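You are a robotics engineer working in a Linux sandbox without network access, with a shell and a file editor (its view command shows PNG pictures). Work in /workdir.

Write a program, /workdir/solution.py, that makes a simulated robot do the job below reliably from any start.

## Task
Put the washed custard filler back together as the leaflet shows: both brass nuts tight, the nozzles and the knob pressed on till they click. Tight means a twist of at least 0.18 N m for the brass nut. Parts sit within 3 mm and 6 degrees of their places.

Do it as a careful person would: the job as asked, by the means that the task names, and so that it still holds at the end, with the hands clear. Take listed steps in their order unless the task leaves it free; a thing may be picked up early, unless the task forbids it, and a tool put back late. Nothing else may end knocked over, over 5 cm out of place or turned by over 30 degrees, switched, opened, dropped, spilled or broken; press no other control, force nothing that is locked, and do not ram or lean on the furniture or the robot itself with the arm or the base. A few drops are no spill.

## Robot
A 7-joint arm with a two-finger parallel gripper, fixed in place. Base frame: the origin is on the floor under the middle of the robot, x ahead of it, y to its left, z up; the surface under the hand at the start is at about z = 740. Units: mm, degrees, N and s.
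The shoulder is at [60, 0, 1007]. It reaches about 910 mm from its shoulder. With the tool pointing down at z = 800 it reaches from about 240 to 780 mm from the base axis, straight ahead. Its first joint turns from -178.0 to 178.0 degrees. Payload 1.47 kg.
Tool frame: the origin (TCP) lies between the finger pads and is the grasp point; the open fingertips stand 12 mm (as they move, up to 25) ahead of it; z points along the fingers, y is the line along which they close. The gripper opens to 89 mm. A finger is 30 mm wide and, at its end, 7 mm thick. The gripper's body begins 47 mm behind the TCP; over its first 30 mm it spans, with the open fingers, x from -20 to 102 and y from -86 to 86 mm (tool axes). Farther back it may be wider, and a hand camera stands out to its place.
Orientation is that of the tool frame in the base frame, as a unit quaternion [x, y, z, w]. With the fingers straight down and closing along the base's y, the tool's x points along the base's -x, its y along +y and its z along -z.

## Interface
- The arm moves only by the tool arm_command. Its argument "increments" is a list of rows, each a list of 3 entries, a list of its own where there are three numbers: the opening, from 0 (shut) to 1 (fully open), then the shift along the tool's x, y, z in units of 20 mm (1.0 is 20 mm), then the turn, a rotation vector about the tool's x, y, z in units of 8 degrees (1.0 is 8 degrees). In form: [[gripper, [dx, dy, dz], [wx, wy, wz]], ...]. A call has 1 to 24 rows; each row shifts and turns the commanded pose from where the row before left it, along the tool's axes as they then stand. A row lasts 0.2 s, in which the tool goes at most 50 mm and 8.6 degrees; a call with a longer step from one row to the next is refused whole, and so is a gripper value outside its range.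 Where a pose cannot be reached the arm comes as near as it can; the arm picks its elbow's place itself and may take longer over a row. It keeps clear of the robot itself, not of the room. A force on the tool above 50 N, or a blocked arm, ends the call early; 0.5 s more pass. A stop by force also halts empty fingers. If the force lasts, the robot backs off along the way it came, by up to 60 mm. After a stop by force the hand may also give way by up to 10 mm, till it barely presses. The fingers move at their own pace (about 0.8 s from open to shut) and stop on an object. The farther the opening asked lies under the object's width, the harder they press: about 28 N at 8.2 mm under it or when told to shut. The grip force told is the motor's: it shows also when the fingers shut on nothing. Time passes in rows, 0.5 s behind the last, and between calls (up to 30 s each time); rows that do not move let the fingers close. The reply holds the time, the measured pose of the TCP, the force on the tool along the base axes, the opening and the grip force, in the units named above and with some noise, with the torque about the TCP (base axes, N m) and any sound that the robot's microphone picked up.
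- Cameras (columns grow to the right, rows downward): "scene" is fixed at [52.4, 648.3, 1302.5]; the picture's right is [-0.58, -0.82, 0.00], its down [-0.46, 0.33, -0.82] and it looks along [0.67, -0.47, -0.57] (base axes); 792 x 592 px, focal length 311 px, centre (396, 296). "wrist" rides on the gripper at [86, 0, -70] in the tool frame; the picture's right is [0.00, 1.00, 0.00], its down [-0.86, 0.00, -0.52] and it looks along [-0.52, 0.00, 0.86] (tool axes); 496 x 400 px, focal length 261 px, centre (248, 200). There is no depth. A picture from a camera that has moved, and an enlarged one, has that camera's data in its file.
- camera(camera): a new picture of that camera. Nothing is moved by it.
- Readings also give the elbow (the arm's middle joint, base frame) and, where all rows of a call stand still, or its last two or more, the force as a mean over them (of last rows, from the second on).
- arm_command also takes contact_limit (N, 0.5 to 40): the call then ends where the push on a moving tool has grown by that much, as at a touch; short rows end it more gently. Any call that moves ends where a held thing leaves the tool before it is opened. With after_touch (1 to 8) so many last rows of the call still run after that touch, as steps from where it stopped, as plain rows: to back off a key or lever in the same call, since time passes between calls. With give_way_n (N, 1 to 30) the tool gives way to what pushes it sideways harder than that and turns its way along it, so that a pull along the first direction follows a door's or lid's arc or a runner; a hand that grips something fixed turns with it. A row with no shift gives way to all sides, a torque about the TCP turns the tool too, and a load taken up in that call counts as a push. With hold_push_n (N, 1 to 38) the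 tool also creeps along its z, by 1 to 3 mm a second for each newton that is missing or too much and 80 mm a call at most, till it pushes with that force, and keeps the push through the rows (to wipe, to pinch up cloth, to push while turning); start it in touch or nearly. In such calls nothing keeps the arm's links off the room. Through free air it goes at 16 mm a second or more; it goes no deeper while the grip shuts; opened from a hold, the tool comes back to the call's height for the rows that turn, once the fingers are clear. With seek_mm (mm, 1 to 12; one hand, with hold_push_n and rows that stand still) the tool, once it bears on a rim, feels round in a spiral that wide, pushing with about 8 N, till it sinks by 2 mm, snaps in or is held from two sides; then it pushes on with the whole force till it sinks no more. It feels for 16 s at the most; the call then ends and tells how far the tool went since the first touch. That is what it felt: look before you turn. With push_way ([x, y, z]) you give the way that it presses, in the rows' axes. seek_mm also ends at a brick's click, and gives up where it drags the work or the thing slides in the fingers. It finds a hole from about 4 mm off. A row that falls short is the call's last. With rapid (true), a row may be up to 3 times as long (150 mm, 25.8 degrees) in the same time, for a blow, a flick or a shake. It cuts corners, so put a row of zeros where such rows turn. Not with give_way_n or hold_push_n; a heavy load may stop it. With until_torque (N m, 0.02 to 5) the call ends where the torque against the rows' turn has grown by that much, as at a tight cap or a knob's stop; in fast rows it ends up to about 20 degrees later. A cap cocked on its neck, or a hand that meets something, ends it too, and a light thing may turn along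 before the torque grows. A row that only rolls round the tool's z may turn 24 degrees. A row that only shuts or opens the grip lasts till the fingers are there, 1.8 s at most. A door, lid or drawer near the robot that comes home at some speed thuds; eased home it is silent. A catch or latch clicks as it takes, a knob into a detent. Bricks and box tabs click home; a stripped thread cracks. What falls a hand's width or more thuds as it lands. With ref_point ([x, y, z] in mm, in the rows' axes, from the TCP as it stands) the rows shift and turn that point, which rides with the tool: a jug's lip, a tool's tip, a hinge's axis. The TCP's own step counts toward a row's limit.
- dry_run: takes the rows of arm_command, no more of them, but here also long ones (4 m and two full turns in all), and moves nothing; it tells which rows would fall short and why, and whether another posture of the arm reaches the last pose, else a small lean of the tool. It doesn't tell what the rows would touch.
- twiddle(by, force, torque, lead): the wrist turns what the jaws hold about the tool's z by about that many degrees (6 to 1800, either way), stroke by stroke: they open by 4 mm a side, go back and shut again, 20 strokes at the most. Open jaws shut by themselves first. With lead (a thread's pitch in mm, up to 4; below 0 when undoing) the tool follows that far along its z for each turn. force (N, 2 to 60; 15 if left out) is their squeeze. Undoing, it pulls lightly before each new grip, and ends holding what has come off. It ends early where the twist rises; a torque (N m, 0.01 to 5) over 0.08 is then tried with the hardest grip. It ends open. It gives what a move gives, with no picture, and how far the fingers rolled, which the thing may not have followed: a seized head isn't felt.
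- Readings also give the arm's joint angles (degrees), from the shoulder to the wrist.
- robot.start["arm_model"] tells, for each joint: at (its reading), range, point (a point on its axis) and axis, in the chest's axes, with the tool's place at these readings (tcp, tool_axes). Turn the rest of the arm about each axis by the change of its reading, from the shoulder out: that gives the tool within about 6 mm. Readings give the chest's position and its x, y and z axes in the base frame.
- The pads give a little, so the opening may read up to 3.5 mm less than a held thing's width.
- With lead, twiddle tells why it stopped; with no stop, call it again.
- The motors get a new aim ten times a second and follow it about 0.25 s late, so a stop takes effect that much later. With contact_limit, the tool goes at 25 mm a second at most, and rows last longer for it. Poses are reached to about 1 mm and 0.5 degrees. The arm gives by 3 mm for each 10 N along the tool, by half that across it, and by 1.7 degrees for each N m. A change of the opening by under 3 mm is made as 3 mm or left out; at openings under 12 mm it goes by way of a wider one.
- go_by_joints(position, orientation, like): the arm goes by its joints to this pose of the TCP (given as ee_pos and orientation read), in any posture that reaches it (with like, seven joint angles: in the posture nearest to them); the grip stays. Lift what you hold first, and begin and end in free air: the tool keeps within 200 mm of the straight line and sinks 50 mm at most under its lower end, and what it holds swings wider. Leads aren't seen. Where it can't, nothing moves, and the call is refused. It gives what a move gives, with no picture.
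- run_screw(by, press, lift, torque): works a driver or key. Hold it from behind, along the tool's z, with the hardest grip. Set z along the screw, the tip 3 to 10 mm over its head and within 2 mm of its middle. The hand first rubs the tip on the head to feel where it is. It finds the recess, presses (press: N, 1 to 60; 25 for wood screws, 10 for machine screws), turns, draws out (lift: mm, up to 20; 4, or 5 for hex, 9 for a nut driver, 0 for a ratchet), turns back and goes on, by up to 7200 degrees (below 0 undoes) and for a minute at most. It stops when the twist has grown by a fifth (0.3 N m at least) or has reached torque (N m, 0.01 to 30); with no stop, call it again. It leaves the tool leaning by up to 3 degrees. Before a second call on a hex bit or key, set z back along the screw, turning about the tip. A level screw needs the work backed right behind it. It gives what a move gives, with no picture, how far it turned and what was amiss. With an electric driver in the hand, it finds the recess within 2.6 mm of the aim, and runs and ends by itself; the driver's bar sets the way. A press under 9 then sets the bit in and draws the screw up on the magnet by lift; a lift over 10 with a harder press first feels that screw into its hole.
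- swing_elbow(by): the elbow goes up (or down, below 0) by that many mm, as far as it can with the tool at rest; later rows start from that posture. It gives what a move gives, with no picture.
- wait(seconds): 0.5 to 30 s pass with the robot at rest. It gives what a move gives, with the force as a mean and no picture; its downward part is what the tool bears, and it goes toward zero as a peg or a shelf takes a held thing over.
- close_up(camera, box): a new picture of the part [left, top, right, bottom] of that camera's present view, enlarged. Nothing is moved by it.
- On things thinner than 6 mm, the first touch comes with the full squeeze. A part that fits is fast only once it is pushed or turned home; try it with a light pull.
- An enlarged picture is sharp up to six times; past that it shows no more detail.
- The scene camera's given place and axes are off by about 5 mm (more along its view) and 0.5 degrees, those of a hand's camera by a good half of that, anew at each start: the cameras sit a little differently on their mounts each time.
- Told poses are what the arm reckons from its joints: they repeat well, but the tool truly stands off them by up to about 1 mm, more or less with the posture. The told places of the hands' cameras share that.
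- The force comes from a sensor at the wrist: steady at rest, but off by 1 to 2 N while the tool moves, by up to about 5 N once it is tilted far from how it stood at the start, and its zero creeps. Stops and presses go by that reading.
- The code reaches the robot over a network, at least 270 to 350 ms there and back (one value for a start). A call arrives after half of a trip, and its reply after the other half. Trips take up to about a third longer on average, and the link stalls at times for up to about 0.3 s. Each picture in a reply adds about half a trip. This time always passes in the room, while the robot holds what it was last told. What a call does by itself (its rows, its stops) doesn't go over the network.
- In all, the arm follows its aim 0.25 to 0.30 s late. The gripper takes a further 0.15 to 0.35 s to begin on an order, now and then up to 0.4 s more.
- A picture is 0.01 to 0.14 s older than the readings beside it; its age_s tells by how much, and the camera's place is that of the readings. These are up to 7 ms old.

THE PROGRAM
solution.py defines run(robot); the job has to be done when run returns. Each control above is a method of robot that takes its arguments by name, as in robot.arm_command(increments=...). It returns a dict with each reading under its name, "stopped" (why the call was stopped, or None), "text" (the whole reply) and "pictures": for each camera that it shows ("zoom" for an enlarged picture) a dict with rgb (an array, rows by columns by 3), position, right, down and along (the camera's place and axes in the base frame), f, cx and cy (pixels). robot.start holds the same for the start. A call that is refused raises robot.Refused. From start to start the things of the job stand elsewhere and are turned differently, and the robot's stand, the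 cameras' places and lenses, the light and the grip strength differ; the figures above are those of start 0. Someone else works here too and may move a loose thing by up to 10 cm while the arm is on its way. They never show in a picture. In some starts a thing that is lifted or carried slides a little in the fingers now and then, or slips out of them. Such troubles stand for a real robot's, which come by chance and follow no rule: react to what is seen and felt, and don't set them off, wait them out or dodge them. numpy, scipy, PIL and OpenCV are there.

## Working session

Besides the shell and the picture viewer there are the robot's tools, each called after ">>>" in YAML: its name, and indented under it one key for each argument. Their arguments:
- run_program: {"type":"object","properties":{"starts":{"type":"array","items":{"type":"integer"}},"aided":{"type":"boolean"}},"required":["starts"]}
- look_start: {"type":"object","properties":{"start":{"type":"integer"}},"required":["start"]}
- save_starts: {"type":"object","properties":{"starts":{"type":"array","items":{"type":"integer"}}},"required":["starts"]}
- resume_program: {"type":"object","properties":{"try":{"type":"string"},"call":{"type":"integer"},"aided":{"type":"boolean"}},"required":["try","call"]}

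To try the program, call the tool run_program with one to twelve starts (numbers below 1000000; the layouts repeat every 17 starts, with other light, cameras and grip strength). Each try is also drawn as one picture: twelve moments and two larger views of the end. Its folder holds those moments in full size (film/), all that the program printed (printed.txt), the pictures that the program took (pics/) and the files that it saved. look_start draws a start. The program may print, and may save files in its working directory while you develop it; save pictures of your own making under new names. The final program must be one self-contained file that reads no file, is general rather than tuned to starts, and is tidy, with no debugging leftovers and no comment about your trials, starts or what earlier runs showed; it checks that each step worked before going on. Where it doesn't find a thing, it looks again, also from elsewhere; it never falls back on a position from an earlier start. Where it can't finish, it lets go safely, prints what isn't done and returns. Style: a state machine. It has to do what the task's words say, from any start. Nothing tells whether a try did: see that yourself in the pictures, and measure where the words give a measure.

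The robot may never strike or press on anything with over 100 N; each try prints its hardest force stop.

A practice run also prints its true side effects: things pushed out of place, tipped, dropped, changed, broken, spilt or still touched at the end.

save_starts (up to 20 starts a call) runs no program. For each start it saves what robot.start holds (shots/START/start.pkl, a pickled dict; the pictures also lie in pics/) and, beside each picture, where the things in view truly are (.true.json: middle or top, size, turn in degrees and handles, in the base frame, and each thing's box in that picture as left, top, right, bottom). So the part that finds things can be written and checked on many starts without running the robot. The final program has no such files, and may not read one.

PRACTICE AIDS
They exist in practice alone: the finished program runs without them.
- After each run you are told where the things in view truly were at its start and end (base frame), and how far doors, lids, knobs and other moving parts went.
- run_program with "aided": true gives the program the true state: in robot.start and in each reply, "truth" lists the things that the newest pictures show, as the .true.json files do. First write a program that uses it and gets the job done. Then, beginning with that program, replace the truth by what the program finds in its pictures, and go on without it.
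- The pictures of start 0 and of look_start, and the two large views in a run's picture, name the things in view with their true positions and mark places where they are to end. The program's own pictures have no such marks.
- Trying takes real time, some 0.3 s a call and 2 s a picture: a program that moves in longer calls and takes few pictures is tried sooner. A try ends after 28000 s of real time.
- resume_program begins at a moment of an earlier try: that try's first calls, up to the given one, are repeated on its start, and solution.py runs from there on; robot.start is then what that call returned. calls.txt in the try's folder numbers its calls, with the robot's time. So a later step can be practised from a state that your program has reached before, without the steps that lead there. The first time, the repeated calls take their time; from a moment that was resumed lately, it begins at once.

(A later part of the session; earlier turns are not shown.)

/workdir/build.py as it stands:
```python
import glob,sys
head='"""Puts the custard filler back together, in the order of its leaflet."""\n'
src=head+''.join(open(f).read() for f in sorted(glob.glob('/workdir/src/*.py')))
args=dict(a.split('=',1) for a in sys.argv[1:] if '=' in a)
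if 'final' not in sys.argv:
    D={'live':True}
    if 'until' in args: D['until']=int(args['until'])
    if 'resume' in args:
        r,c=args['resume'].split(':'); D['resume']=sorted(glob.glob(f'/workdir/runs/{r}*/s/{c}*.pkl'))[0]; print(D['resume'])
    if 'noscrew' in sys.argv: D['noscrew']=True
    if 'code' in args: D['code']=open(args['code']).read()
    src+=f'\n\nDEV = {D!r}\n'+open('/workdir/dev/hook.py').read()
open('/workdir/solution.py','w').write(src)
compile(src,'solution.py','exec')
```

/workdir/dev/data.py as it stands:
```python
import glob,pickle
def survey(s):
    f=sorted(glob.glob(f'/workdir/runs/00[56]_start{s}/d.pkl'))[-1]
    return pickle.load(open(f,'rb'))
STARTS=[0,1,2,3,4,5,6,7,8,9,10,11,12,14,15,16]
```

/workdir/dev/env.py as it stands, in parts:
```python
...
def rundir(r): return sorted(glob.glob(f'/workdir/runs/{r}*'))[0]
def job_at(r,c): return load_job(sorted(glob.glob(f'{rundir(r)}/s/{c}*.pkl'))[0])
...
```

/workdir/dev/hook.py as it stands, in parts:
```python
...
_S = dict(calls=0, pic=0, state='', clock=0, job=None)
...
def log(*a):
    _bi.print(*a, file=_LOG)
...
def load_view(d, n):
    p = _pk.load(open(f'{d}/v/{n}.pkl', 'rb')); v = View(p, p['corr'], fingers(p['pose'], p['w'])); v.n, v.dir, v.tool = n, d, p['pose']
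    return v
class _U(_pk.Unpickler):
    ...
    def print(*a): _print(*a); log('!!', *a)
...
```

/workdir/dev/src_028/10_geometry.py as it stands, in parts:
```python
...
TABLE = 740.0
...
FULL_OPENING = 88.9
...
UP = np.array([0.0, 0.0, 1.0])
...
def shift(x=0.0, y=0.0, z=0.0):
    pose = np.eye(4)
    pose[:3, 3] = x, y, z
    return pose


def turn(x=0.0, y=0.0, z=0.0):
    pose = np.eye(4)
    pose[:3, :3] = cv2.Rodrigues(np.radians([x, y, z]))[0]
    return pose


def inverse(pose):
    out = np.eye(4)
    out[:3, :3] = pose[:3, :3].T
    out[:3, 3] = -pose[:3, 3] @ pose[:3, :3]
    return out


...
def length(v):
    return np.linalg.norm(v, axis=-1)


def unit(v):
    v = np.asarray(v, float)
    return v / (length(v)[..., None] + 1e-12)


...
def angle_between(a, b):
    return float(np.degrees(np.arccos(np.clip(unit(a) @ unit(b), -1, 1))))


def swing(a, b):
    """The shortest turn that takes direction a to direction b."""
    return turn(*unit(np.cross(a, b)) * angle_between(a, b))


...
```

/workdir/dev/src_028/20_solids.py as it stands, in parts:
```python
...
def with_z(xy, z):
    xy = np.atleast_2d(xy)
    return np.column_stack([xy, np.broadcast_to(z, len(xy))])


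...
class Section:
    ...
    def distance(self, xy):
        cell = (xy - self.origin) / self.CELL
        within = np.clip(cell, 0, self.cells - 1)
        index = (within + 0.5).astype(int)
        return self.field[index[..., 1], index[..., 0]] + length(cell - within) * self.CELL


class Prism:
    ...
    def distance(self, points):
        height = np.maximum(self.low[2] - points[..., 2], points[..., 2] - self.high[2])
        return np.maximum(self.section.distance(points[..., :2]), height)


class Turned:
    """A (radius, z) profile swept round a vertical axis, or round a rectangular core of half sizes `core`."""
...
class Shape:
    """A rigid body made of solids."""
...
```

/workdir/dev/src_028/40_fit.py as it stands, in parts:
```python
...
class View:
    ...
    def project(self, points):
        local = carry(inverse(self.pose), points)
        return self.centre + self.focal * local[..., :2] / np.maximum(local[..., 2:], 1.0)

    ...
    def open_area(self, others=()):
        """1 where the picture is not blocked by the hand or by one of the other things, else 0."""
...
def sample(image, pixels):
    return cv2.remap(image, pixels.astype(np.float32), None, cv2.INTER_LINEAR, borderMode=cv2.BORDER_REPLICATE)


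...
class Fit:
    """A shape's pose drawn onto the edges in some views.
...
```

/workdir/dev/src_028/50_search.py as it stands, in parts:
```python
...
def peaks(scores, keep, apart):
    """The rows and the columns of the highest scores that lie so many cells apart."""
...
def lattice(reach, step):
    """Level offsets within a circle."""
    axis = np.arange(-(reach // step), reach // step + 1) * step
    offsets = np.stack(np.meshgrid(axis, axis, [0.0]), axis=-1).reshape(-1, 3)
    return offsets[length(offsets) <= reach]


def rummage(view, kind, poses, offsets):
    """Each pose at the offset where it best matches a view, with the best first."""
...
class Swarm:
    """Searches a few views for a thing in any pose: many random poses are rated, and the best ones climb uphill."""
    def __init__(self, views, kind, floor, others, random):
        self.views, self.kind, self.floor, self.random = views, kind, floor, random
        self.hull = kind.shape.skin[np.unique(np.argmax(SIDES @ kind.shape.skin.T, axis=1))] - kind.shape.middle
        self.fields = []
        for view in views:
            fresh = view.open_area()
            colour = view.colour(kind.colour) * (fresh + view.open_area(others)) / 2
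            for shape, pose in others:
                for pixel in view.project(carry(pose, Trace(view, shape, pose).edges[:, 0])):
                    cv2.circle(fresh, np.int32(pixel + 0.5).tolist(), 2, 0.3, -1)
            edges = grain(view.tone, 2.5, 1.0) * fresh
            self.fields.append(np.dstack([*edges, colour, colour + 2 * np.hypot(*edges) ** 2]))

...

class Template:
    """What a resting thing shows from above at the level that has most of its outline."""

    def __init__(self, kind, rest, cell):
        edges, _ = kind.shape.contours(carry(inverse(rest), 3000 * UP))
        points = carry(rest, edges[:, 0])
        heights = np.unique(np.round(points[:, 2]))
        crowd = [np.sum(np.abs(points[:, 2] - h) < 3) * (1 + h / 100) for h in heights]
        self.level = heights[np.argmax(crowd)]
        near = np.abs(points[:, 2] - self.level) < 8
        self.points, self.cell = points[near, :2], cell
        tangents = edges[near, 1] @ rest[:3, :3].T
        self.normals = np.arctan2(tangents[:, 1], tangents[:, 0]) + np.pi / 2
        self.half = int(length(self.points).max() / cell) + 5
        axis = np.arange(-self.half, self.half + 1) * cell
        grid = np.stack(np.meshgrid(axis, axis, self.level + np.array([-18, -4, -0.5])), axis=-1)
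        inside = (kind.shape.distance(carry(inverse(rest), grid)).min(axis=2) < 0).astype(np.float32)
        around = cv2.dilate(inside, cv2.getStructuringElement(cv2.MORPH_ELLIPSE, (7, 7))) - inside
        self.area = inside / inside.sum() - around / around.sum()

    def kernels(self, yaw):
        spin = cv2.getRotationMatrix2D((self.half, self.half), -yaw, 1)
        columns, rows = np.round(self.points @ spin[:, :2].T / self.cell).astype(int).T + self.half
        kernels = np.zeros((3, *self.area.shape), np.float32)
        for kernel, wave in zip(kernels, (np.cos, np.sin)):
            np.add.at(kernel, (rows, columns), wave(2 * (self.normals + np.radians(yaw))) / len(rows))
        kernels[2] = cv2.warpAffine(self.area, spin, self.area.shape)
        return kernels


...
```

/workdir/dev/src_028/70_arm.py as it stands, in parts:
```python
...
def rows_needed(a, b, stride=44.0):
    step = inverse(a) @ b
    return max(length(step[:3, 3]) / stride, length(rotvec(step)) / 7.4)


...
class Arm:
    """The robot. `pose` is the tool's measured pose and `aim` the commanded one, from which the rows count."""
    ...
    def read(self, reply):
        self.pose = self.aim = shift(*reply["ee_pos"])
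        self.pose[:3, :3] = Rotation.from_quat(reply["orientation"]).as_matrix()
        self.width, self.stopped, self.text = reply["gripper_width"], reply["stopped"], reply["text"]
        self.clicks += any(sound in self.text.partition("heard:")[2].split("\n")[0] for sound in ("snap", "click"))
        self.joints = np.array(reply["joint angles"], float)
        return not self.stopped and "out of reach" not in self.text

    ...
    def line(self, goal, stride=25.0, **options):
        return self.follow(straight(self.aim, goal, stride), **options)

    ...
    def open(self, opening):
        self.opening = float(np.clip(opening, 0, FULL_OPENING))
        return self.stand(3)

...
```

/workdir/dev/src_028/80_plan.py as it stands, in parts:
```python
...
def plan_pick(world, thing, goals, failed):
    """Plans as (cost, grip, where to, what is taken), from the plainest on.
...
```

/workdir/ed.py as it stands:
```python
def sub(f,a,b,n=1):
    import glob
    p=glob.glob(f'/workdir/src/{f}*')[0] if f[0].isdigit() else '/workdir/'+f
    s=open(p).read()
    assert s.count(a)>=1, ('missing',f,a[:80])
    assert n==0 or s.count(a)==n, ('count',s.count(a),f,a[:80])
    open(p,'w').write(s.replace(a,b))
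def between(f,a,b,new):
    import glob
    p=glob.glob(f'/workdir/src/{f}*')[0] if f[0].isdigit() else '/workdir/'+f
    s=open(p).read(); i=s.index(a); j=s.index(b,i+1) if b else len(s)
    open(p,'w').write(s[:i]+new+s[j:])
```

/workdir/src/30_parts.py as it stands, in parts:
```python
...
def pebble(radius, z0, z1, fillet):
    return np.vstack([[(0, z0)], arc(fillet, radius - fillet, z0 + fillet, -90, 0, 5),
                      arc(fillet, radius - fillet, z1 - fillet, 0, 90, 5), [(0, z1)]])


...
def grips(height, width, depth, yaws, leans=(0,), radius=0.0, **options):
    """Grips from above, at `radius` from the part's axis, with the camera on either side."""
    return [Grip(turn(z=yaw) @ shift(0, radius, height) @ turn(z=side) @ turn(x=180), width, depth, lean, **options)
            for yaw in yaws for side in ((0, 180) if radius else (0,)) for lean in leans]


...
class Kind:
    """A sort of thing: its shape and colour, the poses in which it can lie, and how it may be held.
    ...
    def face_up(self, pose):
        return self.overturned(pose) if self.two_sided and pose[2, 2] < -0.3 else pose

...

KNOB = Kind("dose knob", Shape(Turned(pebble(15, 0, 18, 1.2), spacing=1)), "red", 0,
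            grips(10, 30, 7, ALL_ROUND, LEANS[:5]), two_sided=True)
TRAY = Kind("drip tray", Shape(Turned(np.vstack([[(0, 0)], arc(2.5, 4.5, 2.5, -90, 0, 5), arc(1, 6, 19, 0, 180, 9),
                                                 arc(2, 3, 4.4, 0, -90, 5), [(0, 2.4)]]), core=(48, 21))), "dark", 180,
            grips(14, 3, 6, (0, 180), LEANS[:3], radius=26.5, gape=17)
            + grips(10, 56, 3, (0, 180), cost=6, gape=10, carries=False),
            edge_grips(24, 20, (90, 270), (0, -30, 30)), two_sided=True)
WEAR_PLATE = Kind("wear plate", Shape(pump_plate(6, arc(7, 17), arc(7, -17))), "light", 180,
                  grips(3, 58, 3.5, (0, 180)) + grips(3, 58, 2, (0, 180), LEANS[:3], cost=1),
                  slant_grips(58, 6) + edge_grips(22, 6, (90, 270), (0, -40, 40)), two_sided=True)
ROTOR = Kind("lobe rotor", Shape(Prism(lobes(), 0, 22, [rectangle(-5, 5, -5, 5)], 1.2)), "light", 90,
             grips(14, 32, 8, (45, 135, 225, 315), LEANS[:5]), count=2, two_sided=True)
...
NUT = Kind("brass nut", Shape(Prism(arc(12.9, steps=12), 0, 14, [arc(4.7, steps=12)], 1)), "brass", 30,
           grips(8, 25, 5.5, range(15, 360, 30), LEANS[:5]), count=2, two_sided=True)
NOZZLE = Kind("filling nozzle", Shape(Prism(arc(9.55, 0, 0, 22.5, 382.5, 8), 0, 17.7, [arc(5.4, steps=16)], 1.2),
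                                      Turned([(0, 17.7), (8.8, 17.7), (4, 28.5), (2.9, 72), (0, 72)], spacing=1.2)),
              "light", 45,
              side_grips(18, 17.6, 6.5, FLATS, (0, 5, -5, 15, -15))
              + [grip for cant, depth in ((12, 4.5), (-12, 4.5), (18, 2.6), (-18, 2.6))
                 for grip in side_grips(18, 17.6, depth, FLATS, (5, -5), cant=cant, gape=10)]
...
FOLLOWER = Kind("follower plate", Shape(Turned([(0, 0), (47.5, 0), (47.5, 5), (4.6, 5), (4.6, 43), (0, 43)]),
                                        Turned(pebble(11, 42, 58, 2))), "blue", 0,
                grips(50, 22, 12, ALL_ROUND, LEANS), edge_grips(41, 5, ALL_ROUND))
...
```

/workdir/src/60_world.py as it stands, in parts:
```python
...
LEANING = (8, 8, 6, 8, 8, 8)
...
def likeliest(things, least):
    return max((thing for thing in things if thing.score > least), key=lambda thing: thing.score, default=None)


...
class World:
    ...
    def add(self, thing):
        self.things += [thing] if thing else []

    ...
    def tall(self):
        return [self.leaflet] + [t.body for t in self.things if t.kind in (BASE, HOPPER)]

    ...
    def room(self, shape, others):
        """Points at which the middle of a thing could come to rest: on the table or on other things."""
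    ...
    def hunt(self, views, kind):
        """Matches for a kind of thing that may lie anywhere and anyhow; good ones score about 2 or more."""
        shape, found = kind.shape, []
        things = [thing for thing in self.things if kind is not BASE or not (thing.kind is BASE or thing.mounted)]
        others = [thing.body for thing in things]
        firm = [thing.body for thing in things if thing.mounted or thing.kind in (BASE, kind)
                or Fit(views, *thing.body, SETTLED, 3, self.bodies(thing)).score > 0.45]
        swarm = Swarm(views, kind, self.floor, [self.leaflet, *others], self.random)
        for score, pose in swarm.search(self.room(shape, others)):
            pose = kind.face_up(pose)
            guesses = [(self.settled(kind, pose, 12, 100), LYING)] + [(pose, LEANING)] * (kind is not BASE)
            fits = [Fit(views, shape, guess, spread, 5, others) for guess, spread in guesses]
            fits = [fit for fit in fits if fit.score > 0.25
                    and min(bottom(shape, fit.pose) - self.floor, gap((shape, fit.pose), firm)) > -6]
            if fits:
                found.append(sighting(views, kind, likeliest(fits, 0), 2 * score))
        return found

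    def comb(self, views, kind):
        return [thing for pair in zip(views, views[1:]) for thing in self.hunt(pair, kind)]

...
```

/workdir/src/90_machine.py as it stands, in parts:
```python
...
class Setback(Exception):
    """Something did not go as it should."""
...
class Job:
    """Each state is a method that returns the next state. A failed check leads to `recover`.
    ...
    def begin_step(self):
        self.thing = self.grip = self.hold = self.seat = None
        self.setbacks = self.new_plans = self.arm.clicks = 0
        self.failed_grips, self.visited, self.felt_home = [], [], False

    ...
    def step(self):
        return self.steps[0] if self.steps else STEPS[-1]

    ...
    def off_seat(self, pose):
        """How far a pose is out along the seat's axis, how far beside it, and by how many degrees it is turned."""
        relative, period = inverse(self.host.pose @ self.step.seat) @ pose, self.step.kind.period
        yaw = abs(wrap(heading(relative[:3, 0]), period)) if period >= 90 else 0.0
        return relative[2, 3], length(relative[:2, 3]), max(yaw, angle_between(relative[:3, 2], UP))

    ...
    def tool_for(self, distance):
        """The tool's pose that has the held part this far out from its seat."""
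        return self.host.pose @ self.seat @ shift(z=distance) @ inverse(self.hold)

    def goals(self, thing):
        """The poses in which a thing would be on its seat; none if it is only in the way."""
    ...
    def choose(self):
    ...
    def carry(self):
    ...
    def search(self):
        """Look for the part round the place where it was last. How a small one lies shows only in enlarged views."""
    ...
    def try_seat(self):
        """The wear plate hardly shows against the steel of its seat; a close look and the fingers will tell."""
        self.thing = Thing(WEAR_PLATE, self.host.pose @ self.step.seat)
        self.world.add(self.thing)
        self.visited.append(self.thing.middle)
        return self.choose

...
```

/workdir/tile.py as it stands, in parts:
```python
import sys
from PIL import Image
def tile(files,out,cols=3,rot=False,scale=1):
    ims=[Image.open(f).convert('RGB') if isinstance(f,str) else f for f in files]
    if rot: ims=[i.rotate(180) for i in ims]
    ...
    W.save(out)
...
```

View /tmp/a.png

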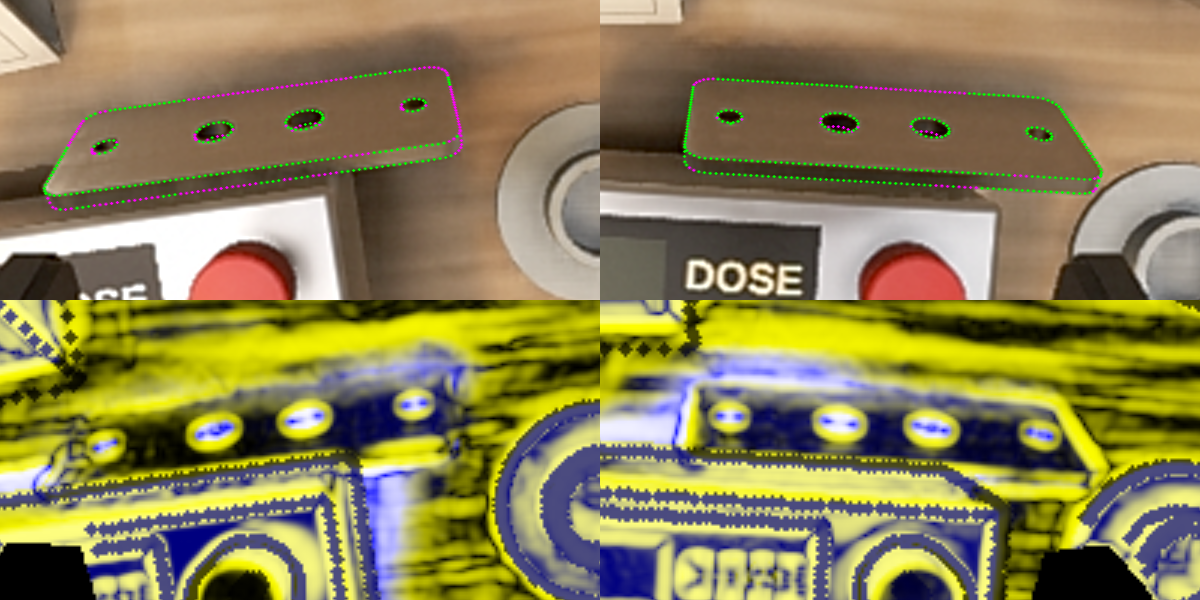

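```bash
cd /workdir && export OMP_NUM_THREADS=1 && cat > /tmp/e.py <<'E'
from ed import *
sub('50','''class Template:''','''def dark_spots(view):
    """How much each pixel looks like the middle of a small dark hole (0 to 1)."""
    shade = cv2.GaussianBlur(np.log(view.rgb.mean(axis=2) + 8), (0, 0), 2.2)
    xx, xy, yy = (cv2.Sobel(shade, cv2.CV_32F, *order) for order in ((2, 0), (1, 1), (0, 2)))
    hollow = np.maximum((xx + yy) / 2 - 1.2 * np.hypot((xx - yy) / 2, xy), 0) * view.open_area()
    return hollow / (hollow + 0.04)


def find_by_holes(views, others):
    """Matches for the wear plate, as (score, pose), by its four holes: they show even where it mirrors the table."""
    spots = [dark_spots(view) * view.open_area(others) for view in views]
    rays = [with_z(np.transpose(peaks(spot, 70, 5)[::-1]) - view.centre, view.focal) @ view.pose[:3, :3].T
            for view, spot in zip(views, spots)]
    a, b, baseline = unit(rays[0])[:, None], unit(rays[1]), views[1].eye - views[0].eye
    normal = np.cross(a, b)
    points = views[0].eye + a * (np.sum(np.cross(baseline, b) * normal, axis=2) / length(normal) ** 2)[..., None]
    points = points[(np.abs(unit(normal) @ baseline) < 2.5) & (np.abs(points[..., 2] - TABLE - 75) < 85)]
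    first, last = points[np.array(np.nonzero(np.triu(np.abs(length(points[:, None] - points) - 116) < 5)))]
    found = []
    for middle, along in zip((first + last) / 2, unit(last - first)):
        holes = middle + np.outer((-58, -17, 17, 58), along)[:, None] + lattice(1.5, 1.5)
        shows = [sample(spot, view.project(holes)).max(axis=1) for view, spot in zip(views, spots)]
        found.append((np.sort(np.ravel(shows))[:3].mean(), shift(*middle) @ swing((1, 0, 0), along)))
    rolls = [turn(x=roll) @ shift(z=-4) for roll in range(0, 180, 6)]
    return [(score, rummage(views[0], WEAR_PLATE, row @ rolls, lattice(2, 2))[0])
            for score, row in sorted(found, key=lambda hit: -hit[0])[:2] if score > 0.25]


class Template:''')
E
PYTHONPATH=. python3 /tmp/e.py; cat > dev/t_holes.py <<'E'
__name__='x'; exec(open('/workdir/dev/env.py').read())
_S['state']='sweep'
import re
def show(r,job,ns):
    W=job.world; vs=[load_view(rundir(r),n) for n in ns]
    for v in vs: v.pose=v.told@job.arm.correction
    others=[t.body for t in W.things if t.kind is not WEAR_PLATE]
    t0=time.time(); hits=find_by_holes(vs,[W.leaflet]); dt=time.time()-t0; out=[]
    for s,p in hits:
        f=Fit(vs,WEAR_PLATE.shape,WEAR_PLATE.face_up(p),LEANING,5,others); out.append(f'{s:.2f} fit {f.score:.2f} {carry(f.pose,WEAR_PLATE.shape.middle).round()} {angle_between(f.pose[:3,2],UP):.0f}')
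    return out
for d in sorted(glob.glob('/workdir/runs/02[3-9]_start*')+glob.glob('/workdir/runs/03*_start*')):
    r=d.split('/')[-1]
    if len(sys.argv)>1 and not any(a in r for a in sys.argv[1:]): continue
    L=open(d+'/log.txt').read()
    for m in list(re.finditer(r'== search step 2 wear plate call (\d+)',L))[:3]:
        q=re.search(r'fit WEAR_PLATE v\[(\d+), (\d+)\]',L[m.end():]); 
        if not q: continue
        nx=re.search(r'== pick step 2.*\n.*?at (\[.*?\])',L[m.end():])
        try: job=job_at(r,m.group(1)+'_search')
        except Exception as e: continue
        print(r,q.groups(),'next pick',nx and nx.group(1),show(r,job,[int(x) for x in q.groups()]))
E
python3 dev/t_holes.py
```

```text
023_start33 ('110', '113') next pick [-29.74 546.32 756.34] ['0.81 fit 0.68 [-30. 547. 758.] 3']
023_start33 ('137', '140') next pick None ['0.61 fit 0.53 [340. 389. 830.] 6', '0.28 fit 0.12 [208. 420. 819.] 89']
026_start61 ('115', '118') next pick [ -7.68 571.4  757.77] ['0.74 fit 0.61 [ -8. 572. 759.] 4']
027_start72 ('118', '121') next pick [158.08 508.29 752.75] ['0.68 fit 0.73 [157. 509. 752.] 17', '0.30 fit 0.77 [229. 658. 756.] 21']
027_start73 ('136', '139') next pick [ 79.87 565.59 757.05] ['0.76 fit 0.66 [ 80. 566. 759.] 4']
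027_start73 ('158', '161') next pick [302.15 569.03 752.16] ['0.74 fit 0.67 [268. 500. 746.] 1']
027_start74 ('188', '191') next pick [149.92 482.39 757.29] ['0.77 fit 0.75 [151. 482. 759.] 1', '0.38 fit 0.07 [159. 491. 823.] 85']
027_start74 ('208', '211') next pick [213.41 461.5  754.28] ['0.83 fit 0.68 [213. 462. 755.] 14']
027_start75 ('251', '254') next pick [450.87 377.55 827.52] ['0.50 fit 0.61 [451. 379. 828.] 22', '0.38 fit 0.46 [507. 323. 832.] 12']
027_start75 ('263', '266') next pick [450.87 377.55 827.52] ['0.31 fit 0.31 [295. 520. 805.] 102']
027_start75 ('313', '316') next pick [450.87 377.55 827.52] []
027_start83 ('280', '283') next pick [100.21 484.21 759.35] ['0.78 fit 0.76 [101. 484. 761.] 2']
028_start30 ('487', '490') next pick [486.4  484.88 751.09] ['0.85 fit 0.73 [487. 484. 752.] 10', '0.58 fit 0.22 [482. 490. 821.] 78']
028_start30 ('506', '509') next pick [486.43 484.72 750.71] ['0.83 fit 0.76 [487. 485. 752.] 12', '0.51 fit 0.24 [490. 481. 823.] 91']
028_start30 ('520', '523') next pick [486.59 484.89 750.82] ['0.81 fit 0.76 [487. 485. 752.] 11', '0.54 fit 0.21 [478. 486. 818.] 83']
028_start85 ('185', '188') next pick [627.83 305.05 823.36] ['0.76 fit 0.61 [614. -40. 768.] 64', '0.47 fit 0.15 [620. -71. 823.] 72']
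028_start85 ('228', '231') next pick [627.83 305.05 823.36] ['0.26 fit 0.10 [540. 195. 805.] 94']
028_start85 ('271', '274') next pick [627.83 305.05 823.36] []
028_start88 ('189', '192') next pick [603.18 384.2  743.08] ['0.84 fit 0.85 [604. 385. 745.] 1']
028_start88 ('203', '206') next pick [648.04 366.92 743.07] ['0.80 fit 0.84 [649. 367. 744.] 1', '0.76 fit 0.52 [494. 312. 816.] 9']
028_start90 ('211', '214') next pick [ 60.89 550.66 818.16] ['0.46 fit 0.44 [316. 515. 808.] 93', '0.41 fit 0.17 [269. 421. 814.] 94']
028_start90 ('225', '228') next pick [ 60.89 550.66 818.16] []
028_start90 ('268', '271') next pick [ 60.89 550.66 818.16] ['0.26 fit 0.14 [213. 595. 786.] 63']
028_start91 ('189', '192') next pick [587.76 159.07 757.09] ['0.80 fit 0.85 [588. 159. 758.] 10', '0.26 fit 0.06 [583. 158. 803.] 104']
```

```bash
cd /workdir && export OMP_NUM_THREADS=1 && cat > /tmp/e.py <<'E'
from ed import *
sub('50','found.append((np.sort(np.ravel(shows))[:3].mean(),','found.append((0.8 * np.sort(np.ravel(shows))[:3].mean(),')
sub('60','''        swarm = Swarm(views, kind, self.floor, [self.leaflet, *others], self.random)
        for score, pose in swarm.search(self.room(shape, others)):
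''','''        hits = Swarm(views, kind, self.floor, [self.leaflet, *others], self.random).search(self.room(shape, others))
        if kind is WEAR_PLATE:
            hits += find_by_holes(views, [self.leaflet])
        for score, pose in hits:
''')
E
PYTHONPATH=. python3 /tmp/e.py; cat > /tmp/t.py <<'E'
__name__='x'; exec(open('/workdir/dev/env.py').read())
_S['state']='sweep'
f=lambda hits:[(round(float(h.score),2),h.middle.round().tolist(),round(angle_between(h.pose[:3,2],UP))) for h in sorted(hits,key=lambda h:-h.score)[:4]]
r='028_start85'; job=job_at(r,'182_search'); W=job.world; W.things.remove(job.thing)
hits=W.hunt([load_view(rundir(r),n) for n in (185,188)],WEAR_PLATE); print(f(hits))
t=likeliest(hits,0); W.add(t); job.thing=t
for p in plan_pick(W,t,job.goals(t),[]): print(round(p[0],1),p[1] and (p[1].width,p[1].carries),p[3].kind.name)
job=job_at(r,'225_scour'); print(f(job.world.comb(job.views,WEAR_PLATE)))
r='028_start90'; job=job_at(r,'208_search'); W=job.world; W.things.remove(job.thing); print(job.off_seat(job.thing.pose))
print(job.try_seat().__name__, job.choose().__name__, job.grip.width, job.grip.carries, (job.thing.pose@job.grip.tool)[:3,3])
E
python3 /tmp/t.py
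```

```text
[(1.82, [614.0, -40.0, 768.0], 64), (1.37, [597.0, 18.0, 833.0], 79), (1.15, [680.0, 103.0, 752.0], 7), (1.13, [680.0, 112.0, 743.0], 0)]
inf None wear plate
inf None wear plate
inf None wear plate
6.1 (0, False) wear plate
[(1.92, [501.0, 16.0, 814.0], 24), (1.63, [502.0, 9.0, 817.0], 4), (1.57, [500.0, 12.0, 818.0], 13), (1.54, [403.0, 314.0, 826.0], 63)]
(np.float64(26.963487617407736), np.float64(2.006036145711386), 0.4808849758017062)
choose approach 58 True [407.4  368.49 841.13]
```

```bash
cd /workdir && sed -n 18,179p src/20_solids.py
```

```text
    sides = np.roll(loop, -1, axis=0) - loop
    return unit(np.stack([sides[:, 1], -sides[:, 0]], axis=1))


def walk(loop, spacing):
    """Evenly spaced points round a closed outline, with the outward normals."""
    sides = np.roll(loop, -1, axis=0) - loop
    ends = np.cumsum(length(sides))
    at = fractions(ends[-1], spacing, 12) * ends[-1]
    side = np.searchsorted(ends, at)
    return loop[side] + sides[side] + unit(sides[side]) * (at - ends[side])[:, None], side_normals(loop)[side]


def fractions(span, spacing, least=1):
    count = max(least, int(round(span / spacing)))
    return (np.arange(count) + 0.5) / count


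def with_z(xy, z):
    xy = np.atleast_2d(xy)
    return np.column_stack([xy, np.broadcast_to(z, len(xy))])


def edge_rows(points, tangents, normals_a, normals_b):
    return np.stack(np.broadcast_arrays(points, tangents, normals_a, normals_b), axis=1)


class Section:
    """Signed distance to a flat figure whose outline runs anticlockwise and whose holes run clockwise."""
    CELL, BORDER = 0.25, 20.0

    def __init__(self, loops):
        self.origin = loops[0].min(axis=0) - self.BORDER
        self.cells = np.ceil((np.ptp(loops[0], axis=0) + 2 * self.BORDER) / self.CELL).astype(int)
        inside = np.zeros(self.cells[::-1], np.uint8)
        cv2.fillPoly(inside, [np.round((p - self.origin) / self.CELL).astype(np.int32) for p in loops], 1)
        outward, inward = (cv2.distanceTransform(m, cv2.DIST_L2, 5) for m in (1 - inside, inside))
        self.field = (outward - inward + inside) * self.CELL

    def distance(self, xy):
        cell = (xy - self.origin) / self.CELL
        within = np.clip(cell, 0, self.cells - 1)
        index = (within + 0.5).astype(int)
        return self.field[index[..., 1], index[..., 0]] + length(cell - within) * self.CELL


class Prism:
    """A flat figure drawn out along z. An edge row holds a point, the tangent and both face normals."""

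    def __init__(self, outline, z0, z1, holes=(), spacing=2.0):
        loops = [np.asarray(outline, float)] + [hole[::-1] for hole in holes]
        self.section = Section(loops)
        self.low, self.high = np.append(loops[0].min(axis=0), z0), np.append(loops[0].max(axis=0), z1)
        rows = []
        for loop in loops:
            points, normals = walk(loop, spacing)
            normals = with_z(normals, 0)
            rows += [edge_rows(with_z(points, z), np.cross(UP, normals), normals, cap)
                     for z, cap in ((z0, -UP), (z1, UP))]
            faces = with_z(side_normals(loop), 0)
            rows += [edge_rows(with_z(loop, z0 + (z1 - z0) * f), UP, faces, np.roll(faces, 1, axis=0))
                     for f in fractions(z1 - z0, spacing)]
        self.edges = np.concatenate(rows)

    def distance(self, points):
        height = np.maximum(self.low[2] - points[..., 2], points[..., 2] - self.high[2])
        return np.maximum(self.section.distance(points[..., :2]), height)


class Turned:
    """A (radius, z) profile swept round a vertical axis, or round a rectangular core of half sizes `core`."""

    def __init__(self, profile, centre=(0, 0), core=(0, 0), spacing=2.0):
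        profile = np.asarray(profile, float)
        self.centre, self.core = np.array(centre, float), np.array(core, float)
        self.section = Section([np.where(profile[:, :1] > 0, profile, profile - (5, 0))])
        self.low = np.append(self.centre - self.core - profile[:, 0].max(), profile[:, 1].min())
        self.high = np.append(self.centre + self.core + profile[:, 0].max(), profile[:, 1].max())
        slopes = side_normals(profile)
        spokes, before, after = (arc(1, start=a, end=a + 360, steps=72) for a in (2.5, 0, 5))
        rows = []
        for i, (radius, z) in enumerate(profile):
            step = profile[(i + 1) % len(profile)] - profile[i]
            if radius > 0:
                (x0, y0), (x1, y1) = self.centre - self.core - radius, self.centre + self.core + radius
                points, out = walk(rectangle(x0, x1, y0, y1, radius, 25), spacing)
                faces = [with_z(out * s[0], s[1]) for s in (slopes[i - 1], slopes[i])]
                rows.append(edge_rows(with_z(points, z), np.cross(UP, with_z(out, 0)), *faces))
            if radius > 0 and abs(step[1]) > 0.9:
                for f in fractions(length(step), spacing):
                    r, h = profile[i] + f * step
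                    points = with_z(self.centre + np.sign(spokes) * self.core + spokes * r, h)
                    faces = [with_z(out * slopes[i, 0], slopes[i, 1]) for out in (before, after)]
                    rows.append(edge_rows(points, unit(with_z(spokes * step[0], step[1])), *faces))
        self.edges = np.concatenate(rows)

    def distance(self, points):
        radius = length(np.maximum(np.abs(points[..., :2] - self.centre) - self.core, 0))
        return self.section.distance(np.stack([radius, points[..., 2]], axis=-1))


class Moved:
    """A solid set at another pose."""

    def __init__(self, solid, pose):
        self.solid, self.back = solid, inverse(pose)
        self.edges = solid.edges @ pose[:3, :3].T
        self.edges[:, 0] += pose[:3, 3]
        corners = carry(pose, box_corners(solid))
        self.low, self.high = corners.min(axis=0), corners.max(axis=0)

    def distance(self, points):
        return self.solid.distance(carry(self.back, points))


def box_corners(body):
    return np.stack(np.meshgrid(*zip(body.low, body.high)), axis=-1).reshape(-1, 3)


class Shape:
    """A rigid body made of solids."""

    def __init__(self, *solids):
        self.solids = solids
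        self.low = np.min([s.low for s in solids], axis=0)
        self.high = np.max([s.high for s in solids], axis=0)
        self.middle = (self.low + self.high) / 2
        edges = np.concatenate([s.edges for s in solids])
        self.edges = edges[self.distance(edges[:, 0]) > -0.4]
        self.sharp = np.sum(self.edges[:, 2] * self.edges[:, 3], axis=1) < 0.85
        points = self.edges[:, 0]
        self.radius = length(points - self.middle).max()
        self.skin = points[np.unique(np.round(points / 5), axis=0, return_index=True)[1]]

    def distance(self, points):
        return np.min([s.distance(points) for s in self.solids], axis=0)

    def hides(self, points, eye, margin=-0.2):
        """Which of the points this body hides from the eye (all in the body's frame)."""
        hidden = np.zeros(len(points), bool)
        reach = length(eye - points)
        rays = unit(eye - points) + 1e-9
        for solid in self.solids:
            a, b = (solid.low - margin - points) / rays, (solid.high + margin - points) / rays
            near = np.maximum(np.minimum(a, b).max(axis=1), 0.8)
            far = np.minimum(np.maximum(a, b).min(axis=1), reach)
            test = np.flatnonzero((near < far) & ~hidden)
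            if len(test):
                span = (far - near)[test, None]
                along = near[test, None] + span * fractions(min(span.max(), 90), 1.5, 3)
                samples = points[test, None] + along[..., None] * rays[test, None]
                hidden[test] = solid.distance(samples).min(axis=1) < margin
        return hidden

    def contours(self, eye):
        """The edge rows seen from the eye, and which of them are silhouettes."""
        facing = np.einsum("nk,nfk->nf", eye - self.edges[:, 0], self.edges[:, 2:]) > 0
        silhouette = facing[:, 0] != facing[:, 1]
        index = np.flatnonzero(silhouette | (self.sharp & facing[:, 0]))
        index = index[~self.hides(self.edges[index, 0], eye)]
        return self.edges[index], silhouette[index]
```

```bash
cd /workdir && export OMP_NUM_THREADS=1 && cat > /tmp/e.py <<'E'
from ed import *
sub('20','profile - (5, 0))])','profile - (15, 0))])')
sub('30','''KNOB = Kind("dose knob", Shape(Turned(pebble(15, 0, 18, 1.2), spacing=1)), "red", 0,
            grips(''','''KNOB = Kind("dose knob", Shape(Turned([(0, 11), (3.2, 11), (3.2, 0), *pebble(15, 0, 18, 1.2)[1:]], spacing=1)),
            "red", 0, grips(''')
sub('50','''    spots = [dark_spots(view) * view.open_area(others) for view in views]
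''','''    spots = [dark_spots(view) for view in views]
''')
sub('50','''    first, last = points[''','''    for shape, pose in others:
        points = points[shape.distance(carry(inverse(pose), points)) > 0]
    first, last = points[''')
sub('60','hits += find_by_holes(views, [self.leaflet])','hits += find_by_holes(views, self.tall())')
E
PYTHONPATH=. python3 /tmp/e.py; (python3 /tmp/t.py > /tmp/o1 2>&1 &) ; python3 dev/t_holes.py | cut -c1-150; sleep 45; cat /tmp/o1
```

```text
023_start33 ('110', '113') next pick [-29.74 546.32 756.34] ['0.65 fit 0.68 [-30. 547. 758.] 3']
023_start33 ('137', '140') next pick None []
026_start61 ('115', '118') next pick [ -7.68 571.4  757.77] ['0.59 fit 0.61 [ -8. 572. 759.] 4']
027_start72 ('118', '121') next pick [158.08 508.29 752.75] ['0.54 fit 0.73 [157. 509. 752.] 17']
027_start73 ('136', '139') next pick [ 79.87 565.59 757.05] ['0.61 fit 0.66 [ 80. 566. 759.] 4']
027_start73 ('158', '161') next pick [302.15 569.03 752.16] ['0.59 fit 0.67 [268. 500. 746.] 1']
027_start74 ('188', '191') next pick [149.92 482.39 757.29] ['0.62 fit 0.75 [151. 482. 759.] 1', '0.31 fit 0.07 [159. 491. 823.] 85']
027_start74 ('208', '211') next pick [213.41 461.5  754.28] ['0.66 fit 0.68 [213. 462. 755.] 14']
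027_start75 ('251', '254') next pick [450.87 377.55 827.52] ['0.40 fit 0.61 [451. 379. 828.] 22', '0.36 fit 0.38 [546. 514. 783.] 70']
027_start75 ('263', '266') next pick [450.87 377.55 827.52] []
027_start75 ('313', '316') next pick [450.87 377.55 827.52] []
027_start83 ('280', '283') next pick [100.21 484.21 759.35] ['0.62 fit 0.76 [101. 484. 761.] 2']
028_start30 ('487', '490') next pick [486.4  484.88 751.09] ['0.68 fit 0.73 [487. 484. 752.] 10', '0.46 fit 0.22 [482. 490. 821.] 78']
028_start30 ('506', '509') next pick [486.43 484.72 750.71] ['0.67 fit 0.76 [487. 485. 752.] 12', '0.41 fit 0.24 [490. 481. 823.] 91']
028_start30 ('520', '523') next pick [486.59 484.89 750.82] ['0.65 fit 0.76 [487. 485. 752.] 11', '0.43 fit 0.21 [478. 486. 818.] 83']
028_start85 ('185', '188') next pick [627.83 305.05 823.36] ['0.61 fit 0.61 [614. -40. 768.] 64', '0.37 fit 0.15 [620. -71. 823.] 72']
028_start85 ('228', '231') next pick [627.83 305.05 823.36] []
028_start85 ('271', '274') next pick [627.83 305.05 823.36] []
028_start88 ('189', '192') next pick [603.18 384.2  743.08] ['0.67 fit 0.85 [604. 385. 744.] 0']
028_start88 ('203', '206') next pick [648.04 366.92 743.07] ['0.64 fit 0.84 [649. 367. 744.] 1', '0.61 fit 0.52 [494. 312. 816.] 9']
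028_start90 ('211', '214') next pick [ 60.89 550.66 818.16] ['0.37 fit 0.44 [316. 515. 808.] 93', '0.32 fit 0.17 [269. 421. 814.] 94']
028_start90 ('225', '228') next pick [ 60.89 550.66 818.16] []
028_start90 ('268', '271') next pick [ 60.89 550.66 818.16] []
028_start91 ('189', '192') next pick [587.76 159.07 757.09] ['0.64 fit 0.85 [588. 159. 758.] 10']
```

```bash
sleep 20; cat /tmp/o1; cd /workdir; cat dev/t_fake.py | head -80
```

```text
[(1.82, [614.0, -40.0, 768.0], 64), (1.37, [597.0, 18.0, 833.0], 79), (1.15, [680.0, 103.0, 752.0], 7), (1.13, [570.0, 10.0, 832.0], 11)]
inf None wear plate
inf None wear plate
inf None wear plate
6.1 (0, False) wear plate
[(1.54, [403.0, 314.0, 826.0], 63), (1.49, [403.0, 344.0, 826.0], 80), (1.46, [400.0, 386.0, 811.0], 55), (1.45, [402.0, 333.0, 825.0], 97)]
(np.float64(26.963487617407736), np.float64(2.006036145711386), 0.4808849758017062)
choose approach 58 True [407.4  368.49 841.13]
"""Logic test: kinematic fake robot, oracle vision, random troubles.  t_fake.py LAYOUT SEED TROUBLE"""
exec(open('/workdir/dev/env.py').read())
import traceback
cv2.setNumThreads(1)
def trial(L,seed,trouble,verbose=False):
    rng=np.random.default_rng(seed); W=world_of(L); TW=world_of(L); true=TW.things
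    S=dict(held=None,hold=None,calls=0,pics=0,notes=[],state='')
    class R:
        class Refused(Exception): pass
        start=pickle.load(open(f'/workdir/shots/{L}/start.pkl','rb'))
        def reply(s,stop=None,text=''):
            S['calls']+=1
            return dict(ee_pos=s.pose[:3,3].tolist(),orientation=Rotation.from_matrix(s.pose[:3,:3]).as_quat().tolist(),gripper_width=s.w,stopped=stop,text=text,contact_force=[0,0,0],**{'joint angles':[0]*6+[-s.roll]})
        def drop(s):
            t=S['held']; S['held']=None; tumble(t,t.middle,40)
        def arm_command(s,increments,contact_limit=None,hold_push_n=None,**k):
            assert 1<=len(increments)<=24
            for g,d,w in increments:
                assert 0<=g<=1 and length(np.array(d))*20<=50 and (length(np.array(w))*8<=8.6 or (abs(w[0])+abs(w[1])+length(np.array(d))<1e-9 and abs(w[2])*8<=24)),(g,d,w)
                new=s.pose@shift(*np.array(d)*20)@turn(*np.array(w)*8)
                if S['held'] is not None and contact_limit and job.engaged(new@S['hold']) and job.off_seat(new@S['hold'])[0]<min(job.step.firm,job.off_seat(s.pose@S['hold'])[0]):
                    ax=(job.host.pose@job.seat)[:3,2]; s.pose=shift(*ax*(job.step.firm-job.off_seat(new@S['hold'])[0]))@new; S['held'].pose=s.pose@S['hold']
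                    return s.reply('touch')
                s.pose=new; s.roll+=wrap(to_polar(new)[5]-s.roll)
                if abs(s.roll)>178: note('roll %.0f'%s.roll)
                if stretch(new)>645: note('stretch')
                want=g*FULL_OPENING
                if S['held'] is not None:
                    S['held'].pose=s.pose@S['hold']
                    if want>s.w: S['held']=None; s.w=want
                    elif S['state'] in('lift','carry') and rng.random()<trouble*0.02:
                        note('DROP'); s.drop(); s.w=0; return s.reply('the held thing left the tool')
                elif want<1 and s.w>1 and job.grip and S['state']!='press_down':
                    t=min(TW.all(job.thing.kind),key=lambda t:length(t.middle-job.thing.middle))
                    if length(t.middle-job.thing.middle)<5: S['held']=t; S['hold']=job.grip.hold.copy(); s.w=job.grip.width-0.5
                    else: s.w=0
                else: s.w=want
                if job.thing and S['state']!='press_down':
                    me=S['held'] or min(TW.all(job.thing.kind),key=lambda t:length(t.middle-job.thing.middle))
                    c=clearance(s.pose,s.w,TW.obstacles(me),3,(me.kind.shape,S['hold']) if S['held'] is not None and S['state'] in('carry','find_base') else None)
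                    if c<-0.5: note('bump %.0f'%c)
            text=''
            if hold_push_n and hold_push_n>=10 and job.step.kind in(KNOB,NOZZLE):
                text='heard: snap\n'
                if S['held'] is not None: s.pose=job.tool_for(0); S['held'].pose=s.pose@S['hold']
            return s.reply(None,text)
        def twiddle(s,**k):
            t=min(TW.all(NUT),key=lambda t:length(t.middle-s.pose[:3,3])); t.pose=job.host.pose@job.seat
            return s.reply(*['the twist at the wrist rose to the torque asked for']*2)
        def wait(s,**k): return s.reply()
        def dry_run(s,increments):
            assert 1<=len(increments)<=24
            return dict(text='would fall short' if rng.random()<0.03 else '')
        def go_by_joints(s,position,orientation,like):
            s.pose=shift(*position); s.pose[:3,:3]=Rotation.from_quat(orientation).as_matrix(); s.roll=-like[6]
            if S['held'] is not None: S['held'].pose=s.pose@S['hold']
            return s.reply()
    def note(m):
        m=f"{job.step.kind.name[-6:]}/{S['state']}:{m}"
        if not S['notes'] or S['notes'][-1].split(' ')[:-1]!=m.split(' ')[:-1] or ' ' not in m: S['notes'].append(m)
    def tumble(t,at,r):
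        old=t.pose
        for i in range(400):
            a=rng.uniform(0,6.3); d=rng.uniform(0.2,1)*(r+i/2)
            t.pose=shift(at[0]+d*np.cos(a),at[1]+d*np.sin(a),TABLE)@turn(z=rng.uniform(0,360))@t.kind.rests[rng.integers(len(t.kind.rests))]
            if gap(t.body,TW.obstacles(t)+TW.supports)>10 and (np.abs(carry(inverse(TW.table),t.middle)[:2])<(470,250)).all() and length(t.middle[:2])<800: return
        t.pose=old
    r=R(); job=Job(r); r.pose=job.arm.pose.copy(); r.w=88.9; r.roll=-job.arm.joints[6]; job.world=W
    def look(*a):
        S['pics']+=1; v=copy.copy(job.arm.lens); v.pose=r.pose@v.pose; v.screens=[]; return v
    job.arm.look=look
    def fit(self,views,shape,guess,spread,reach=5,*a):
        self.pose,self.score,self.count=guess,0.1,200
        for t in true:
            if t.kind.shape is shape:
                sp=t.kind.spins if t.kind.period else [turn(z=heading((inverse(t.pose)@guess)[:3,0]))]
                p=min((t.pose@x for x in sp),key=lambda p:length(rotvec(inverse(p)@guess)))
                if length(carry(p,shape.skin)-carry(guess,shape.skin)).max()<2*reach: self.pose,self.score=p,0.7
    Fit.__init__=fit
    def find(w,views,kind):
```

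```bash
cd /workdir && export OMP_NUM_THREADS=1 && cat > dev/inject3.py <<'E'
import os,re
N=int(re.findall(r'\d+',os.getcwd())[-1]); rng=np.random.default_rng(N+7); mode={}; _follow,_rows,_insert=Arm.follow,Arm.rows,Job.insert; K=[None]
def how():
    n=len(job.steps)
    if n not in mode: mode[n]=rng.choice(['none','route','seat'],p=[0.45,0.3,0.25])
    return mode[n]
def rows(self,poses):
    r=_rows(self,poses)
    if K[0] is not None:
        for x in r[K[0]:]: x[0]=min(1,(job.grip.opening+4)/FULL_OPENING)
    return r
def follow(self,poses,**o):
    if _S['state']=='carry' and how()=='route' and rows_needed(poses[-1],job.tool_for(job.step.lead_in+18))<0.1:
        mode[len(job.steps)]='done'
        near=[i for i,p in enumerate(poses) if length((p-poses[-1])[:2,3])<170]; k=max(0,int(rng.choice(near))-1); a=max(0,k-6)
        if not _follow(self,poses[:a],**o): return False
        K[0]=k-a; _follow(self,poses[a:k+4],**o); K[0]=None
        log('INJECTED route drop',job.thing.kind.name,k,len(poses),'from seat',round(length((poses[k]-poses[-1])[:2,3])))
        self.open(job.grip.opening+4); self.open(0); self.stopped='injected route drop'
        return False
    return _follow(self,poses,**o)
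def insert(self):
    if how()=='seat':
        mode[len(job.steps)]='done'; arm=self.arm
        arm.line(shift(*rng.normal(0,1.2,2),0)@self.tool_for(self.step.lead_in+rng.uniform(4,18)),5)
        log('INJECTED seat drop',job.thing.kind.name)
        arm.open(self.grip.opening+4); arm.open(0); raise Setback('injected seat drop')
    return _insert(self)
Arm.follow,Arm.rows,Job.insert=follow,rows,insert
_give=Job.give_up
def give_up(self):
    _give(self)
    if self.step.kind in (KNOB,TRAY,ROTOR,NUT,NOZZLE,FOLLOWER):
        self.steps.pop(0); self.begin_step(); return self.choose
Job.give_up=give_up
_adv=Job.advance; T0=_time.time()
def advance(self,state):
    return None if _time.time()-T0>3900 else _adv(self,state)
Job.advance=advance
E
(timeout 400 python3 dev/t_fake.py "[13,10]" "[0]" 1 > /tmp/o1 2>&1 &); timeout 400 python3 dev/t_fake.py "[6,9]" "[1]" 1 2>&1 | cut -c1-400 | tail; sleep 5; cut -c1-400 /tmp/o1 | tail; python3 build.py noscrew code=dev/inject3.py
```

```text
L6 seed 1 left 0 calls 342 pics 185 cpu 87 :: p tray/rub_in:bump -2; gasket/pick:bump -2
L9 seed 1 left 0 calls 296 pics 157 cpu 46 :: p tray/rub_in:bump -2;  plate/pick:bump -1
L13 seed 0 left 0 calls 452 pics 256 cpu 51 :: p tray/rub_in:bump -2;  plate/pick:bump -1
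L10 seed 0 left 0 calls 352 pics 199 cpu 51 :: p tray/rub_in:bump -1;  plate/pick:bump -1;  plate/pick:bump -1
```

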